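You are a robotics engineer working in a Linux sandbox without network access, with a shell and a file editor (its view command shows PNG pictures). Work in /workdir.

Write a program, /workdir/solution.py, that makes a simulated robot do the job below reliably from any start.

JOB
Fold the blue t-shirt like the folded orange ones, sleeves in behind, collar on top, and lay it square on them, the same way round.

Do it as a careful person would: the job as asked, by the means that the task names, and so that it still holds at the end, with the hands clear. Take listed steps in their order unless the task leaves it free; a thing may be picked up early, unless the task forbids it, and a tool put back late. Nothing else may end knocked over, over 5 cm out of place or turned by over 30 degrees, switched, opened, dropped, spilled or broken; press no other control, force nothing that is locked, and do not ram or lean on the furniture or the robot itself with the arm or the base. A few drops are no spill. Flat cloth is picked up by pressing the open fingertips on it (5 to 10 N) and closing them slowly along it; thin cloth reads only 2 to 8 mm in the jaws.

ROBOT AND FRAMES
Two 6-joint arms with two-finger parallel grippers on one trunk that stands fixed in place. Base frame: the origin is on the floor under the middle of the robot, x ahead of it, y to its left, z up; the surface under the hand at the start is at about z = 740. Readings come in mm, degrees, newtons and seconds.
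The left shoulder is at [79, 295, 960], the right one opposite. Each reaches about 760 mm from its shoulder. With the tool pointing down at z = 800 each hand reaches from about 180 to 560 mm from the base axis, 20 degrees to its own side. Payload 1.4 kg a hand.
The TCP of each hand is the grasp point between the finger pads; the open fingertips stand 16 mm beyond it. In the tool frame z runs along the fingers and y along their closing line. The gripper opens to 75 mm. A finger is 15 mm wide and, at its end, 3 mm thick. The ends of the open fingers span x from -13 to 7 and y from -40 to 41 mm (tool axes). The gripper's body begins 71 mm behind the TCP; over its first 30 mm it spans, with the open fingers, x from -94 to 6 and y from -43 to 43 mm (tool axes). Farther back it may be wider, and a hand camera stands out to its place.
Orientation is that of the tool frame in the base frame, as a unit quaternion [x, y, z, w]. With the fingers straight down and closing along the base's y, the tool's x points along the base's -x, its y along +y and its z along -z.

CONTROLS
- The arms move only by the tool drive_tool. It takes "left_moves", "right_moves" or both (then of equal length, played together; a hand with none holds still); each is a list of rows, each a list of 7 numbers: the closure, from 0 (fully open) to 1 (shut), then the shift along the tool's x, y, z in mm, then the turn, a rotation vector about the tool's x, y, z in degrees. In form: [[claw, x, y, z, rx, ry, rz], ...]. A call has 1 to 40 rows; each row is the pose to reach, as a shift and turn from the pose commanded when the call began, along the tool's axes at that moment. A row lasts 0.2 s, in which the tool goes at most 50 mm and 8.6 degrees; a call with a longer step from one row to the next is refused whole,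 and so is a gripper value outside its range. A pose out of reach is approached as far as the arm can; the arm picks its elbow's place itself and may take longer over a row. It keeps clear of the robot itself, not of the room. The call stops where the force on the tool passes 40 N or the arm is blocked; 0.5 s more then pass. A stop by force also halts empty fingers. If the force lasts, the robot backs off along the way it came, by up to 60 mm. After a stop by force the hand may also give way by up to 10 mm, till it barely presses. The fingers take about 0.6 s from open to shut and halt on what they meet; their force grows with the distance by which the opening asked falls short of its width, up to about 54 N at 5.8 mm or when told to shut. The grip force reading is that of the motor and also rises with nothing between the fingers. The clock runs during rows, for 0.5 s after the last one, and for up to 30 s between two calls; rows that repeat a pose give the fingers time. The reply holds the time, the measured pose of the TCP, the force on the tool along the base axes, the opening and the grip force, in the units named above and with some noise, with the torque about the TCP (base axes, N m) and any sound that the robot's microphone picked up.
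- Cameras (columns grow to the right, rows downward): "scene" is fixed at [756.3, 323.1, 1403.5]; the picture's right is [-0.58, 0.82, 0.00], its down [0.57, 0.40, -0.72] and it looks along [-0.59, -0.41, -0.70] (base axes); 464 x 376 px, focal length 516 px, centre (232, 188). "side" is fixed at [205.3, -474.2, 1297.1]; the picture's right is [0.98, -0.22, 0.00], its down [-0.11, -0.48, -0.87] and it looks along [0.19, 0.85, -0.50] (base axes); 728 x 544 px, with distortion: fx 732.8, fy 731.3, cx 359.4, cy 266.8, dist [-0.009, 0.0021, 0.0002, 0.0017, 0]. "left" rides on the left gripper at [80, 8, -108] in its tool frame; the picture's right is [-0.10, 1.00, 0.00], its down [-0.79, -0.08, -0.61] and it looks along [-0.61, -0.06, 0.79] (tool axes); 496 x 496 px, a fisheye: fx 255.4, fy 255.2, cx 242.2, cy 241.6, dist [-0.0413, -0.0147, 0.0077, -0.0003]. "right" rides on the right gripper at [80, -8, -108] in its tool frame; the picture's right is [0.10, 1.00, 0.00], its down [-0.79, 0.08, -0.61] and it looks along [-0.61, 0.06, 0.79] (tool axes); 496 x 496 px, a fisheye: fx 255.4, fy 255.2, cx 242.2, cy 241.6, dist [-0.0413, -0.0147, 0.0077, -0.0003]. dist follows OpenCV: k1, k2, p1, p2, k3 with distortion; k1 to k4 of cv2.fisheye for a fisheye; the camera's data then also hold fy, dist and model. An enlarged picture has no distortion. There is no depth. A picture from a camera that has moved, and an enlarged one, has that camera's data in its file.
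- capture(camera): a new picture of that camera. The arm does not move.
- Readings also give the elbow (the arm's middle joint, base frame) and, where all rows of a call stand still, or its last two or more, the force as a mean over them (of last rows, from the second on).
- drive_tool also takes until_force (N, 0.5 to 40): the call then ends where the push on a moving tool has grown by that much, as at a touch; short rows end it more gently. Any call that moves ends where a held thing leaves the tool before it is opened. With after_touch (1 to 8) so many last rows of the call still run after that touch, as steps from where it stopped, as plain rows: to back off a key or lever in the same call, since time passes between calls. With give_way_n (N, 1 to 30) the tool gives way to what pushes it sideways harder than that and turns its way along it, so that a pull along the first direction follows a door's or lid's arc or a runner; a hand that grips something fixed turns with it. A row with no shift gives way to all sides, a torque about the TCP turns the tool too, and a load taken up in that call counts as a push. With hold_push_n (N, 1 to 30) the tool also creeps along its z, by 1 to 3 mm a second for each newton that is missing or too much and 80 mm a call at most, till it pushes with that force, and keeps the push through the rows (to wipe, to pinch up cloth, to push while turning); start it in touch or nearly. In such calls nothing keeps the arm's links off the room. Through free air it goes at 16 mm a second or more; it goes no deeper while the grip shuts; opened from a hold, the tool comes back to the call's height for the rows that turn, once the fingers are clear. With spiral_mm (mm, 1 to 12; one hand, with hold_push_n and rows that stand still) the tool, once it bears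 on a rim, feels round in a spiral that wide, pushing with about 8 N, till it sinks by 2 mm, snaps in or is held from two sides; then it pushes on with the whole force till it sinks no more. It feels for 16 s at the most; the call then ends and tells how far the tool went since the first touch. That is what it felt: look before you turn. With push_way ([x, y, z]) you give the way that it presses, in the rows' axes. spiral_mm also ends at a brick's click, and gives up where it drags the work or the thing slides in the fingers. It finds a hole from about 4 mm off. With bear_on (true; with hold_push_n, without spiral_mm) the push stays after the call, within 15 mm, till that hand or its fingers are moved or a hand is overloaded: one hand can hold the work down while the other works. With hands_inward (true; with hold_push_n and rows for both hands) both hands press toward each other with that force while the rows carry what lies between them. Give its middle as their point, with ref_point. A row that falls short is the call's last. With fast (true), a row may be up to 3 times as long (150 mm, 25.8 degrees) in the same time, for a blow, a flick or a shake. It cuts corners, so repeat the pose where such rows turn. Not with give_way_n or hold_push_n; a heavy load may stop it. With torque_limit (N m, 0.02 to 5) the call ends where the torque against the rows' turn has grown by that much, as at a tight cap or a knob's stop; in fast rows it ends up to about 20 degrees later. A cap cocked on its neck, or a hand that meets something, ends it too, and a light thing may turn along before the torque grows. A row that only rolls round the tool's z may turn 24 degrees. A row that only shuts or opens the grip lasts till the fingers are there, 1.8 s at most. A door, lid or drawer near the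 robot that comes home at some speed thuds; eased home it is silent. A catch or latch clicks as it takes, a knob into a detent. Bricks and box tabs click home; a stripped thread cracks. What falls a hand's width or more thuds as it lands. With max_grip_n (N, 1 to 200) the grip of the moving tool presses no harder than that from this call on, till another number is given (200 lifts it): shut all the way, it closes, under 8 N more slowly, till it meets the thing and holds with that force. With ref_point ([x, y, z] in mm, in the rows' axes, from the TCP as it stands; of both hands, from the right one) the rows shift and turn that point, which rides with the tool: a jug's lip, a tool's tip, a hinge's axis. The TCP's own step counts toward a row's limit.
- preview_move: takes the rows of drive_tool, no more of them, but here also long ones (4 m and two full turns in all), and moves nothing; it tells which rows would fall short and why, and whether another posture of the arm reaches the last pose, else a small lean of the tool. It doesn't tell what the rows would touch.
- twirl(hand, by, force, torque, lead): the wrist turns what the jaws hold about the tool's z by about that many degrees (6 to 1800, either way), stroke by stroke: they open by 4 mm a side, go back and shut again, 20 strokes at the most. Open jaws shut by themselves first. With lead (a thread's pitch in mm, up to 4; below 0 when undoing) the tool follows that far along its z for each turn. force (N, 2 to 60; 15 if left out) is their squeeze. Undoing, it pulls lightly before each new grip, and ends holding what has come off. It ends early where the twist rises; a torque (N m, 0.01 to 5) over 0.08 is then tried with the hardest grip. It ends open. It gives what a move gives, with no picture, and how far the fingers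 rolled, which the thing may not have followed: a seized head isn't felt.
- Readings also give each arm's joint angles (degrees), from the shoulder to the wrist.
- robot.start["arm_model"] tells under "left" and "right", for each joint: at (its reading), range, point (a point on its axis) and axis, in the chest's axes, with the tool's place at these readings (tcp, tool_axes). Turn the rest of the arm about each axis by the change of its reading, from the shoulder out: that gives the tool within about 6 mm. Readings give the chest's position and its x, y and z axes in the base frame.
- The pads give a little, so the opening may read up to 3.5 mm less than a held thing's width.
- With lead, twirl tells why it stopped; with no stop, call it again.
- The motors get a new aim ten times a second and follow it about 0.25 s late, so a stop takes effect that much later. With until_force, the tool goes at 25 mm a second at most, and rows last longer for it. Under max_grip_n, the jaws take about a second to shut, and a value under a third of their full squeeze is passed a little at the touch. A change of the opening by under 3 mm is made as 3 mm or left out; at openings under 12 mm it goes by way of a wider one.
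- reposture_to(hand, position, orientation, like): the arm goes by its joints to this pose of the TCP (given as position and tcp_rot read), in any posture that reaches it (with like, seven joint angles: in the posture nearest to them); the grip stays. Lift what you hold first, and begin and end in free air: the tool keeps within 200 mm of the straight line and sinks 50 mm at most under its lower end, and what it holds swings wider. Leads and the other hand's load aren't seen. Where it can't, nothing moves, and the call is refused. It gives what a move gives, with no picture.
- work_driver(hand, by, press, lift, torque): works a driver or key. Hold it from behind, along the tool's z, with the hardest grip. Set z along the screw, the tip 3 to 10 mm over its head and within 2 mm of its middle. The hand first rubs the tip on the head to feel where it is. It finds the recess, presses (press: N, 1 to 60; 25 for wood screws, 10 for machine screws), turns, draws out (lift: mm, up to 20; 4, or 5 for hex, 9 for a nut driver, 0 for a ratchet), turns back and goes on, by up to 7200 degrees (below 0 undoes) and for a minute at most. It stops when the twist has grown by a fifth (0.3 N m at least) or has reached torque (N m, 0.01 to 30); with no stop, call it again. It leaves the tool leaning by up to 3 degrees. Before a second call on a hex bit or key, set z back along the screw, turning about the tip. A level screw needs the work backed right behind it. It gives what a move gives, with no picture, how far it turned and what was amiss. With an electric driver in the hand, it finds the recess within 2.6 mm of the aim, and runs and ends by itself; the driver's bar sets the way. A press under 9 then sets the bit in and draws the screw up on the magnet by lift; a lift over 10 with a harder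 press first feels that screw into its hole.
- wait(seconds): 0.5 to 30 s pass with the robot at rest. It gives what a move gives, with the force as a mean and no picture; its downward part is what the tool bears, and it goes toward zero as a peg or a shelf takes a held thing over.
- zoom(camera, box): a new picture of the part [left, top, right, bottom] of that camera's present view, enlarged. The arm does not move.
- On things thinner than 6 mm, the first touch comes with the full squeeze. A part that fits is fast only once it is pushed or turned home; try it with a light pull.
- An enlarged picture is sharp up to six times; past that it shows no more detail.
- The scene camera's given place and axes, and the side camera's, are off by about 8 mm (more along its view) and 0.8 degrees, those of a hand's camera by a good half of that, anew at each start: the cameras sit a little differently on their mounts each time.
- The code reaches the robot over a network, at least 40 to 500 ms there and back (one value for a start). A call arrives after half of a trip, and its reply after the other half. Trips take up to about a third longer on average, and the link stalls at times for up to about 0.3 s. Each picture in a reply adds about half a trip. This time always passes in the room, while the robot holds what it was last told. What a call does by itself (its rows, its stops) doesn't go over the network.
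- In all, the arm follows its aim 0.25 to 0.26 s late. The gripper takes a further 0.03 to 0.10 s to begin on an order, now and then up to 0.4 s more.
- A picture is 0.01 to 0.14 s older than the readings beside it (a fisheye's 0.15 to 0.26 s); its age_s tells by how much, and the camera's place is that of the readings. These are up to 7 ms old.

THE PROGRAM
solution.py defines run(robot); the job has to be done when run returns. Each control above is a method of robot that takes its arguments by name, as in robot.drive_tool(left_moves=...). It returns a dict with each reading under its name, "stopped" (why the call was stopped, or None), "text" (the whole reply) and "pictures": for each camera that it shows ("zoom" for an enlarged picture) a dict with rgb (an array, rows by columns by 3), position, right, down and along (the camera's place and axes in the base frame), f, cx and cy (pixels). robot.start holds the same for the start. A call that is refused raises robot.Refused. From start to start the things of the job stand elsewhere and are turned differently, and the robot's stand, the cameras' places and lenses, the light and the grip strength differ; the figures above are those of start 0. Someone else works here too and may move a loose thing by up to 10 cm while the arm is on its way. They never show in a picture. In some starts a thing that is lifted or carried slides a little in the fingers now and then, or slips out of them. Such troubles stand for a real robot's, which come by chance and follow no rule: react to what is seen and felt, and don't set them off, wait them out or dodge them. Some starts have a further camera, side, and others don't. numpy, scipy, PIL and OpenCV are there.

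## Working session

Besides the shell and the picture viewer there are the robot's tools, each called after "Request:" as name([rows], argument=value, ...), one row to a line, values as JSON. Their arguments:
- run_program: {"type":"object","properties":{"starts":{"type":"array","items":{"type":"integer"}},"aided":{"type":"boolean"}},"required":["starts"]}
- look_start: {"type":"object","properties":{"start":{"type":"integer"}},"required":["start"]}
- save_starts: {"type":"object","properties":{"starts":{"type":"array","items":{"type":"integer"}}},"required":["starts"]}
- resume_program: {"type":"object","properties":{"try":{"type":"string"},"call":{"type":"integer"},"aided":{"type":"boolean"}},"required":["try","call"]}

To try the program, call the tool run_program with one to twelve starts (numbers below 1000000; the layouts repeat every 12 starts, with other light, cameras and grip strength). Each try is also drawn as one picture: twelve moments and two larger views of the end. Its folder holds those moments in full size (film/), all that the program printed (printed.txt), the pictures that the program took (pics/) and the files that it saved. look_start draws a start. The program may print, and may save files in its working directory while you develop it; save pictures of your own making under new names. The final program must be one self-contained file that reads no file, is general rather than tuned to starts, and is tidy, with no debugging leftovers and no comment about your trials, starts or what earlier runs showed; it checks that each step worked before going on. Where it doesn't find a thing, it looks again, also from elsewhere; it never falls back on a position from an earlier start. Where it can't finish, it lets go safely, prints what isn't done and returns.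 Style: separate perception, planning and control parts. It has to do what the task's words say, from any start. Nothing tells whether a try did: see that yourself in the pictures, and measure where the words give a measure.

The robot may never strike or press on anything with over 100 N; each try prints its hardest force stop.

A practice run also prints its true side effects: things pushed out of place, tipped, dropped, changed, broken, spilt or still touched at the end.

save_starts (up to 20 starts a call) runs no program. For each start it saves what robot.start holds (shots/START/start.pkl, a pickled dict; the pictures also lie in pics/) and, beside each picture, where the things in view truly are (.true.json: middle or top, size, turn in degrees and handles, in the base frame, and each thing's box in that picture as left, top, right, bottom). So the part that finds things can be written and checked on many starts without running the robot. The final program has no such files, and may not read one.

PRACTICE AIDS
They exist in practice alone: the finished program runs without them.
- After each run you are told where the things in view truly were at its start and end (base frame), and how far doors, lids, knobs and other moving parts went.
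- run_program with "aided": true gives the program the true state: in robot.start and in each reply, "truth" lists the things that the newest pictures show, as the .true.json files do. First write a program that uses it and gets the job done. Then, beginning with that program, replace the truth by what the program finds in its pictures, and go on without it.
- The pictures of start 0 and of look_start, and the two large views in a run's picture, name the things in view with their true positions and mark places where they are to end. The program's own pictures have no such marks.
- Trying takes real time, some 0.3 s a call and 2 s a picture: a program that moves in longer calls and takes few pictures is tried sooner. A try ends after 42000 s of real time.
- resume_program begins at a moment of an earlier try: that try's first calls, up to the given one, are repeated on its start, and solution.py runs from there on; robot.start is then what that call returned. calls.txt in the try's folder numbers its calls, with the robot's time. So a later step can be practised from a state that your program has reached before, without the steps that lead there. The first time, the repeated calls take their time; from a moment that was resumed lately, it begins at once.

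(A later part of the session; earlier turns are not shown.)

View /tmp/m.png

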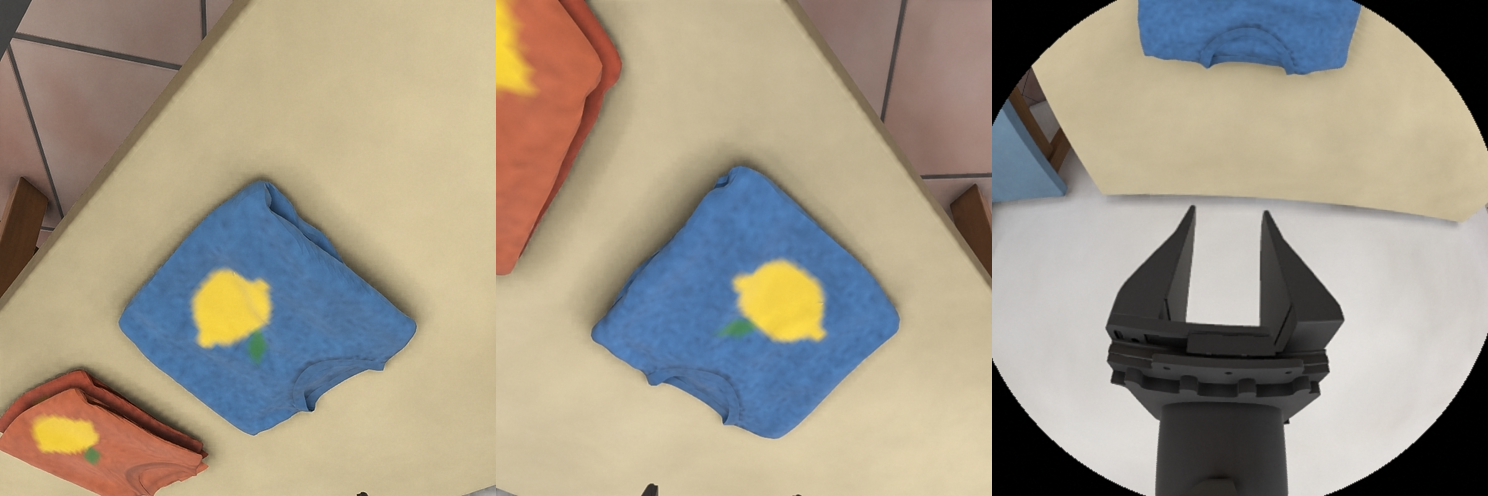

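View /workdir/runs/016_start3/film.png

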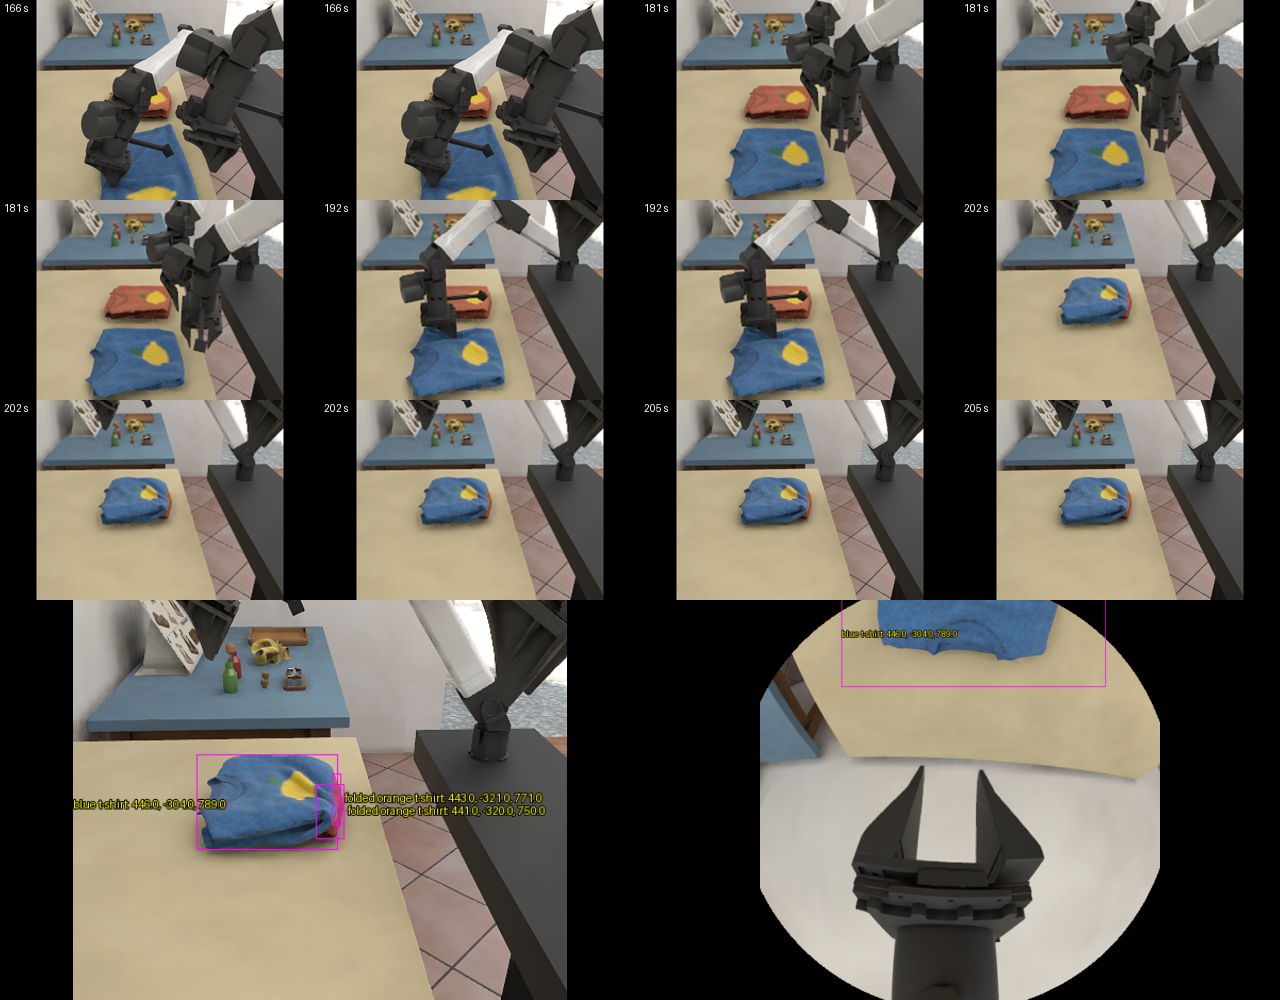

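```bash
cd /workdir; ls; wc -l src/*.py dev/*.py
```

```text
dev
pics
runs
shots
solution.py
src
start0
   171 src/a_base.py
   264 src/b_vision.py
    69 src/c_survey.py
    88 src/c_tshirt.py
   201 src/d_plan.py
    86 src/e_control.py
    40 src/f_legs.py
     3 dev/build.py
    54 dev/dbg.py
     9 dev/dry8.py
    18 dev/dry9.py
    44 dev/exp8.py
    12 dev/exp9.py
    38 dev/fake.py
    15 dev/fit2.py
    50 dev/kit.py
    82 dev/lib0.py
    13 dev/mkstates.py
    11 dev/mont.py
    10 dev/rows.py
    19 dev/sheet.py
   919 dev/sol.py
    14 dev/states.py
  2230 total
```

```bash
cd /workdir; cat src/a_base.py src/b_vision.py
```

```text
"""Fold the blue t-shirt like the orange ones and lay it square on their pile."""
import functools
import itertools
from dataclasses import dataclass

import cv2
import numpy as np
from scipy import ndimage, sparse
from scipy.optimize import least_squares
from scipy.sparse.linalg import spsolve
from scipy.spatial.transform import Rotation

# Lengths are in mm and angles in degrees, in the base frame, unless said otherwise.
HANDS = ("left", "right")
SIDE = {"left": 1.0, "right": -1.0}
OTHER = {"left": "right", "right": "left"}
TABLE_Z = 740.0


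class Failure(Exception):
    """A step of the job could not be done."""


# ======================================================================================
# Geometry and the arm's kinematics
# ======================================================================================

def unit(v):
    v = np.asarray(v, float)
    return v / np.maximum(np.linalg.norm(v, axis=-1, keepdims=True), 1e-9)


def norm(v):
    return np.linalg.norm(v, axis=-1)


def heading(angle):
    return np.stack([np.cos(np.radians(angle)), np.sin(np.radians(angle))], -1)


def bearing(v):
    v = np.asarray(v)
    return np.degrees(np.arctan2(v[..., 1], v[..., 0]))


def wrap(angle, period=360.0):
    return (angle + period / 2) % period - period / 2


def left_of(v):
    return np.stack([-v[..., 1], v[..., 0]], -1)


def at_height(xy, height):
    """The points that lie `height` above the table at xy."""
    xy = np.asarray(xy, float)
    return np.stack(np.broadcast_arrays(xy[..., 0], xy[..., 1], TABLE_Z + height), -1)


def rot_about(axis, angle):
    i, j = (axis + 1) % 3, (axis + 2) % 3
    matrix = np.zeros(np.shape(angle) + (3, 3))
    matrix[..., axis, axis] = 1.0
    matrix[..., i, i] = matrix[..., j, j] = np.cos(np.radians(angle))
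    matrix[..., j, i] = np.sin(np.radians(angle))
    matrix[..., i, j] = -matrix[..., j, i]
    return matrix


rot_x, rot_y, rot_z = (functools.partial(rot_about, axis) for axis in range(3))


def rot_vector(vector):
    return cv2.Rodrigues(np.radians(np.asarray(vector, float)))[0]


def turn_between(first, second):
    """Rotation vector from one orientation to another, in the axes of the first."""
    return Rotation.from_matrix(first.T @ second).as_rotvec(degrees=True)


TOOL_DOWN = np.diag([-1.0, 1.0, -1.0])
FINGERTIP, OPENING = 16.0, 75.0
LINKS = np.array([[20.0, 0, 0], [0, 0, 264.0], [245.0, 0, 60.0], [0, 0, -74.0], [44.0, 0, 166.3 + FINGERTIP]])
JOINT_LOW = np.array([-148.0, -88.0, 33.0, -88.0, 2.0, -118.0])
JOINT_HIGH = np.array([173.0, 118.0, 175.0, 88.0, 178.0, 118.0])
JOINT_STIFFNESS = np.array([80.0, 80.0, 80.0, 10.0, 10.0, 10.0])  # N m per radian

# A hand's pose is six numbers: the fingertips' place, then `yaw`, `tilt` and `lean`. The fingers
# slope by `tilt` toward `yaw` and close across it; with no `lean` both tips are equally high.
YAW, TILT, LEAN = 3, 4, 5


def shoulder(hand):
    return np.array([60.0, 300.0 * SIDE[hand], 960.0])


def axes_of(pose):
    return rot_z(pose[..., YAW]) @ rot_x(pose[..., LEAN]) @ rot_y(-pose[..., TILT]) @ TOOL_DOWN


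def natural_yaw(hand, place, yaw):
    """The yaw, give or take full turns, that is nearest to the way the arm points."""
    outward = bearing(np.asarray(place)[..., :2] - shoulder(hand)[:2])
    return outward + wrap(yaw - outward)


def pose_at(hand, q):
    tip, axes = tool_frame(hand, q)
    yaw, lean, tilt = Rotation.from_matrix(axes @ TOOL_DOWN).as_euler("ZXY", degrees=True)
    return np.r_[tip, natural_yaw(hand, tip, yaw), -tilt, lean]


def arm_chain(hand, q):
    """Places of shoulder, elbow, forearm end, wrist and fingertips, and the axes of the links that end there."""
    q = np.moveaxis(q, -1, 0)
    axes = [rot_z(-SIDE[hand] * q[0])]
    for angle in (q[1], q[2] - 90, q[3] - 90):
        axes.append(axes[-1] @ rot_y(angle))
    axes.append(axes[-1] @ rot_x(SIDE[hand] * (q[4] - 90)) @ rot_z(SIDE[hand] * q[5]) @ TOOL_DOWN)
    axes = np.stack(axes, -3)
    return shoulder(hand) + np.cumsum((axes @ LINKS[..., None])[..., 0], -2), axes


def tool_frame(hand, q):
    points, axes = arm_chain(hand, q)
    return points[..., -1, :], axes[..., -1, :, :]


def joints_for(hand, pose):
    """Joint angles that give these poses; where the arm is too short, its elbow is overstretched."""
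    axes = axes_of(pose)
    wrist = pose[..., :3] - axes @ LINKS[4] - shoulder(hand)
    azimuth = bearing(wrist)
    m = rot_z(-azimuth) @ axes @ TOOL_DOWN
    pitch = np.arctan2(m[..., 0, 2], m[..., 2, 2])
    out = norm(wrist[..., :2]) - LINKS[0, 0] - LINKS[3, 2] * np.sin(pitch)
    up = wrist[..., 2] - LINKS[3, 2] * np.cos(pitch)
    upper_arm, forearm = norm(LINKS[1:3])
    cosine = (out ** 2 + up ** 2 - upper_arm ** 2 - forearm ** 2) / (2 * upper_arm * forearm)
    bend = np.arccos(np.clip(cosine, -1, 0.99)) - np.clip(2 * (cosine - 0.99), 0, 1.5)
    lean = np.arctan2(out, up) - np.arctan2(forearm * np.sin(bend), upper_arm + forearm * np.cos(bend))
    elbow = bend + np.arctan2(LINKS[2, 2], LINKS[2, 0])
    swing, roll = -np.arcsin(np.clip(m[..., 1, 2], -1, 1)), np.arctan2(m[..., 1, 0], m[..., 1, 1])
    q = np.degrees(np.stack([-np.radians(azimuth), lean, elbow, pitch - lean - elbow, swing, roll], -1))
    return wrap(q * [SIDE[hand], 1, 1, 1, SIDE[hand], SIDE[hand]] + [0, 0, 0, 180, 90, 0])


def joint_margins(q):
    """How many degrees each joint keeps from its ends, and the elbow from being stretched."""
    return np.minimum(q - JOINT_LOW, JOINT_HIGH - q)


def bent_joints(hand, q, offsets):
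    """Where the links stand when the motors read q: off by `offsets` and sagging a little."""
    points, _ = arm_chain(hand, q)
    out = (points - shoulder(hand))[:, :2] @ heading(-SIDE[hand] * q[0])
    wrist_load = out[3:].mean()
    sag = [0.0, 0.5e-3 * (out[1] + 2 * wrist_load - 3 * out[0]),
           0.7e-3 * (wrist_load - out[1]), 2.0e-3 * (wrist_load - out[2]), 0.0, 0.0]
    return q + offsets + sag


def yielding(hand, q, push):
    """By how much the soft joints must be overdriven for the fingertips to push down with `push` (N)."""
    points, axes = arm_chain(hand, q)
    pitch = axes[..., 0, :, 1]
    turns = np.stack([0 * pitch, pitch, pitch, pitch, SIDE[hand] * axes[..., 3, :, 0],
                      -SIDE[hand] * axes[..., 4, :, 2]], -2)
    levers = points[..., 4:, :] - points[..., [0, 0, 1, 2, 3, 3], :]
    return np.degrees((np.cross(levers, [0, 0, -push]) * turns).sum(-1) / 1000.0 / JOINT_STIFFNESS)


# ======================================================================================
# Perception: cameras, colours and the calibration of the arms on the table's edges
# ======================================================================================

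class Picture:
    """A picture of a hand's camera with its lens and the joint readings at which it was taken."""

    def __init__(self, hand, data, joints):
        self.hand, self.joints = hand, joints
        self.rgb = np.asarray(data["rgb"])
        self.centre = np.array([data["cx"], data["cy"]])
        self.focal = np.array([data["f"], data.get("fy", data["f"])])
        self.fisheye = np.asarray(data["dist"]) if data.get("model") == "fisheye" else None
        self.position = self.axes = None
        self.colour = cv2.GaussianBlur(self.rgb.astype(np.float32), (0, 0), 0.8) + 2.0
        logs = np.log(self.colour)
        self.red_green = logs[..., 0] - logs[..., 1]
        self.green_blue = logs[..., 1] - logs[..., 2]
        self.brightness = self.colour.mean(2)

    def _stretch(self, angle):
        return 1 + sum(k * angle ** (2 * i + 2) for i, k in enumerate(self.fisheye))

    def camera_rays(self, pixels):
        xy = (np.asarray(pixels, float) + 0.5 - self.centre) / self.focal
        if self.fisheye is None:
            return unit(np.concatenate([xy, np.ones_like(xy[..., :1])], -1))
        radius = angle = norm(xy)[..., None]
        for _ in range(6):
            angle = radius / self._stretch(angle)
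        return np.concatenate([unit(xy) * np.sin(angle), np.cos(angle)], -1)

    def rays(self, pixels):
        return self.camera_rays(pixels) @ self.axes.T

    def project(self, points):
        """Pixels of these points; far outside the picture for points behind the lens."""
        local = (np.asarray(points, float) - self.position) @ self.axes
        angle = np.minimum(np.arctan2(norm(local[..., :2]), local[..., 2]), 1.4)[..., None]
        radius = np.tan(angle) if self.fisheye is None else angle * self._stretch(angle)
        return unit(local[..., :2]) * radius * self.focal + self.centre - 0.5

    def on_plane(self, pixels, z):
        rays = self.rays(pixels)
        reach = (z - self.position[2]) / np.minimum(rays[..., 2:], -1e-3)
        return (self.position + rays * reach)[..., :2]

    def blue(self):
        return (self.red_green + self.green_blue < -0.42) & (self.red_green < -0.2)

    def orange(self):
        return (self.red_green > 0.55) & (self.brightness > 35)

    def yellow(self):
        return (self.green_blue > 0.75) & (self.red_green > -0.05) & (self.red_green < 0.45)

    def to_blurred_edge(self, mask):
        """The mask, widened to where its colour has half faded into that around it."""
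        inside, around = shrink(mask, 3), grow(mask, 9) & ~grow(mask, 5)
        if not inside.any() or not around.any():
            return mask
        tint = self.colour[..., 2] - self.colour[..., 0]
        own, other = np.median(tint[inside]), np.median(tint[around])
        return mask | (grow(mask, 4) & (abs(tint - own) < abs(tint - other)))

    def print_on(self, cloth):
        """The yellow and green print, where it borders on this cloth."""
        green = (self.red_green < -0.2) & (self.green_blue > 0.05) & (self.brightness > 35)
        labels, _ = ndimage.label(grow(shrink(self.yellow() | green, 1), 3))
        return np.isin(labels, labels[(labels > 0) & grow(shrink(cloth, 2), 4)])

    def robot(self):
        grey = (abs(self.red_green) < 0.16) & (abs(self.green_blue) < 0.14)
        return (grey & (self.brightness < 105)) | (self.brightness < 16)

    def table(self):
        """The largest smooth patch of the table's colour."""
        beige = ((self.green_blue > 0.13) & (self.green_blue < 0.5) & (self.red_green > -0.08)
                 & (self.red_green < 0.22) & (self.brightness > 85))
        core = largest_patch(shrink(beige, 4))
        if core.sum() < 1500:
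            return np.zeros_like(core)
        logs = np.log(self.colour)
        slope = np.sqrt((cv2.Sobel(logs, -1, 1, 0) ** 2 + cv2.Sobel(logs, -1, 0, 1) ** 2).sum(2)) / 8
        alike = ((abs(self.red_green - np.median(self.red_green[core])) < 0.07)
                 & (abs(self.green_blue - np.median(self.green_blue[core])) < 0.11)
                 & (self.brightness > 0.6 * np.median(self.brightness[core])) & (slope < 0.035))
        return largest_patch(grow(shrink(alike, 2), 2))


def disc(radius):
    return cv2.getStructuringElement(cv2.MORPH_ELLIPSE, (2 * radius + 1, 2 * radius + 1))


def grow(mask, radius):
    return cv2.dilate(mask.astype(np.uint8), disc(radius)) > 0


def shrink(mask, radius):
    return cv2.erode(mask.astype(np.uint8), disc(radius)) > 0


def largest_patch(mask):
    count, labels, stats, _ = cv2.connectedComponentsWithStats(mask.astype(np.uint8), connectivity=4)
    if count < 2:
        return np.zeros(mask.shape, bool)
    return labels == 1 + np.argmax(stats[1:, cv2.CC_STAT_AREA])


def outer_contour(mask):
    """The longest outer contour of a mask as (column, row) pairs; empty if there is none."""
    contours, _ = cv2.findContours(mask.astype(np.uint8), cv2.RETR_EXTERNAL, cv2.CHAIN_APPROX_NONE)
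    return max(contours, key=len)[:, 0].astype(float) if contours else np.zeros((0, 2))


def sample(image, pixels):
    """Values of an image at fractional (column, row) pixels, given as a two-dimensional array."""
    return cv2.remap(image.astype(np.float32), pixels.astype(np.float32), None, cv2.INTER_LINEAR)


def table_edge_rays(picture):
    """Rays, in the camera's axes, to the places where the table top meets the room."""
    outline = outer_contour(picture.table())
    if len(outline) < 50:
        return np.zeros((0, 3))
    outline = ndimage.gaussian_filter1d(outline, 3, axis=0, mode="wrap")
    outward = left_of(unit(np.roll(outline, -3, 0) - np.roll(outline, 3, 0)))[::5]
    steps = np.arange(-4, 8.01, 0.25)
    probes = outline[::5, None] + outward[:, None] * steps[:, None]
    profile = sample(picture.colour, probes)
    change = norm(profile[:, 4:] - profile[:, :-4])
    best = change.argmax(1)
    edge = probes[np.arange(len(best)), best + 2]
    in_front = grow(shrink(picture.robot(), 1), 7) | grow(shrink(picture.blue() | picture.orange(), 2), 14)
    size = np.array(picture.rgb.shape[1::-1])
    good = ((change.max(1) > 5) & (best > 2) & (best < 40) & (sample(in_front, edge[None])[0] == 0)
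            & (edge.min(1) > 6) & ((size - edge).min(1) > 7))
    return picture.camera_rays(edge[good])


@dataclass
class Rectangle:
    """A level rectangle: `length` runs along `angle`, `width` across it."""
    centre: np.ndarray
    angle: float
    length: float
    width: float

    @property
    def along(self):
        return heading(self.angle)

    def point(self, along, across):
        return self.centre + along * self.along + across * left_of(self.along)

    def local(self, points):
        return (np.asarray(points)[..., :2] - self.centre) @ np.stack([self.along, left_of(self.along)], 1)

    def corners(self):
        return np.array([self.point(i * self.length / 2, j * self.width / 2)
                         for i, j in ((-1, -1), (1, -1), (1, 1), (-1, 1))])

    def outside(self, points):
        """How far points lie outside the rectangle; negative inside."""
        over = abs(self.local(points)) - [self.length / 2, self.width / 2]
        return norm(np.maximum(over, 0)) + np.minimum(over.max(-1), 0)

    @classmethod
    def around(cls, points):
        centre, (length, width), angle = cv2.minAreaRect(np.asarray(points, np.float32))
        return cls(np.array(centre, float), angle, length, width)


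class Calibration:
    """Each arm's joint offsets and camera seat, fitted so that all pictures agree on the table."""

    SPREAD = np.array([1.0, 0.5, 0.5, 2.5, 2.5, 2.5, 2.5, 2.5, 2.5, 0.35, 0.35, 0.35])

    def __init__(self, start):
        self.errors = {hand: np.zeros(12) for hand in HANDS}
        self.table = None
        self.sightings = []
        self.mounts = {}
        for hand in HANDS:
            data = start["pictures"][hand]
            axes = Rotation.from_quat(start[hand + "_tcp_rot"]).as_matrix()
            lens = Rotation.from_matrix(np.stack([data["right"], data["down"], data["along"]], 1))
            seat = axes.T @ (data["position"] - np.array(start[hand + "_position"])) - [0, 0, FINGERTIP]
            self.mounts[hand] = seat, axes.T @ lens.as_matrix()

    def true_pose(self, hand, readings):
        return pose_at(hand, bent_joints(hand, readings, self.errors[hand][:6]))

    def readings_for(self, hand, joints):
        """The motor readings at which the links truly stand at these joint angles."""
        return 2 * joints - bent_joints(hand, joints, self.errors[hand][:6])

    def camera_pose(self, hand, readings, errors=None):
        errors = self.errors[hand] if errors is None else errors
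        position, axes = tool_frame(hand, bent_joints(hand, readings, errors[:6]))
        seat, lens = self.mounts[hand]
        return position + axes @ (seat + errors[6:9]), axes @ lens @ rot_vector(errors[9:])

    def locate(self, picture):
        picture.position, picture.axes = self.camera_pose(picture.hand, picture.joints)
        return picture

    def fit(self, pictures):
        """Fit anew with these pictures added; returns the share of edge points that agree."""
        self.sightings += [(p.hand, p.joints, table_edge_rays(p)) for p in pictures]
        table = self.table or self._rough_table(pictures)
        spread = np.tile(self.SPREAD, 2)
        x = np.r_[table.centre, table.angle, table.length, table.width, *self.errors.values()]
        for tolerance in (1.0,) if self.table else (20.0, 6.0, 2.0, 1.0):
            def residuals(x):
                miss = self._misses(x) / tolerance
                return np.r_[0.4 * np.sign(miss) * np.sqrt(np.log1p(miss ** 2)), x[5:] / spread]
            x = least_squares(residuals, x, x_scale=np.r_[10, 10, 1, 10, 10, spread], max_nfev=10).x
        self.table = Rectangle(x[:2], *x[2:5])
        self.errors = {"left": x[5:17], "right": x[17:]}
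        return np.mean(abs(self._misses(x)) < 2.0)

    def _rough_table(self, pictures):
        grid = Grid((-900, -1400), (1500, 1400), 10.0)
        votes = sum(grid.warp(self.locate(p), p.table(), TABLE_Z) for p in pictures)
        outline = outer_contour(largest_patch(shrink(votes > 1.5, 2)))
        if len(outline) < 50:
            raise Failure("the table was not found")
        return Rectangle.around(grid.to_world(outline))

    def _misses(self, x):
        """By how many pixels each edge point misses the table's outline under the guess x."""
        corners = np.c_[Rectangle(x[:2], *x[2:5]).corners(), np.full(4, TABLE_Z)]
        misses = []
        for hand, joints, rays in self.sightings:
            position, axes = self.camera_pose(hand, joints, x[5:17] if hand == "left" else x[17:])
            towards = corners - position
            normals = unit(np.cross(np.roll(towards, -1, 0), towards))
            misses.append(255.0 * (rays @ (normals @ axes).T).min(1))
        return np.concatenate(misses)


class Grid:
    """A map of the table from above: columns run along x, rows along y."""

    def __init__(self, low, high, cell):
        self.low, self.cell = np.array(low, float), cell
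        columns, rows = np.ceil((np.array(high) - self.low) / cell).astype(int)
        self.shape = (rows, columns)
        self.points = self.to_world(np.stack(np.meshgrid(np.arange(columns), np.arange(rows)), -1))

    def to_world(self, cells):
        return self.low + self.cell * np.asarray(cells, float)

    def to_cells(self, points):
        return (np.asarray(points, float) - self.low) / self.cell

    def pixels(self, picture, z):
        return picture.project(np.dstack([self.points, np.full(self.shape, z)]))

    def warp(self, picture, image, z):
        return sample(image, self.pixels(picture, z))
```

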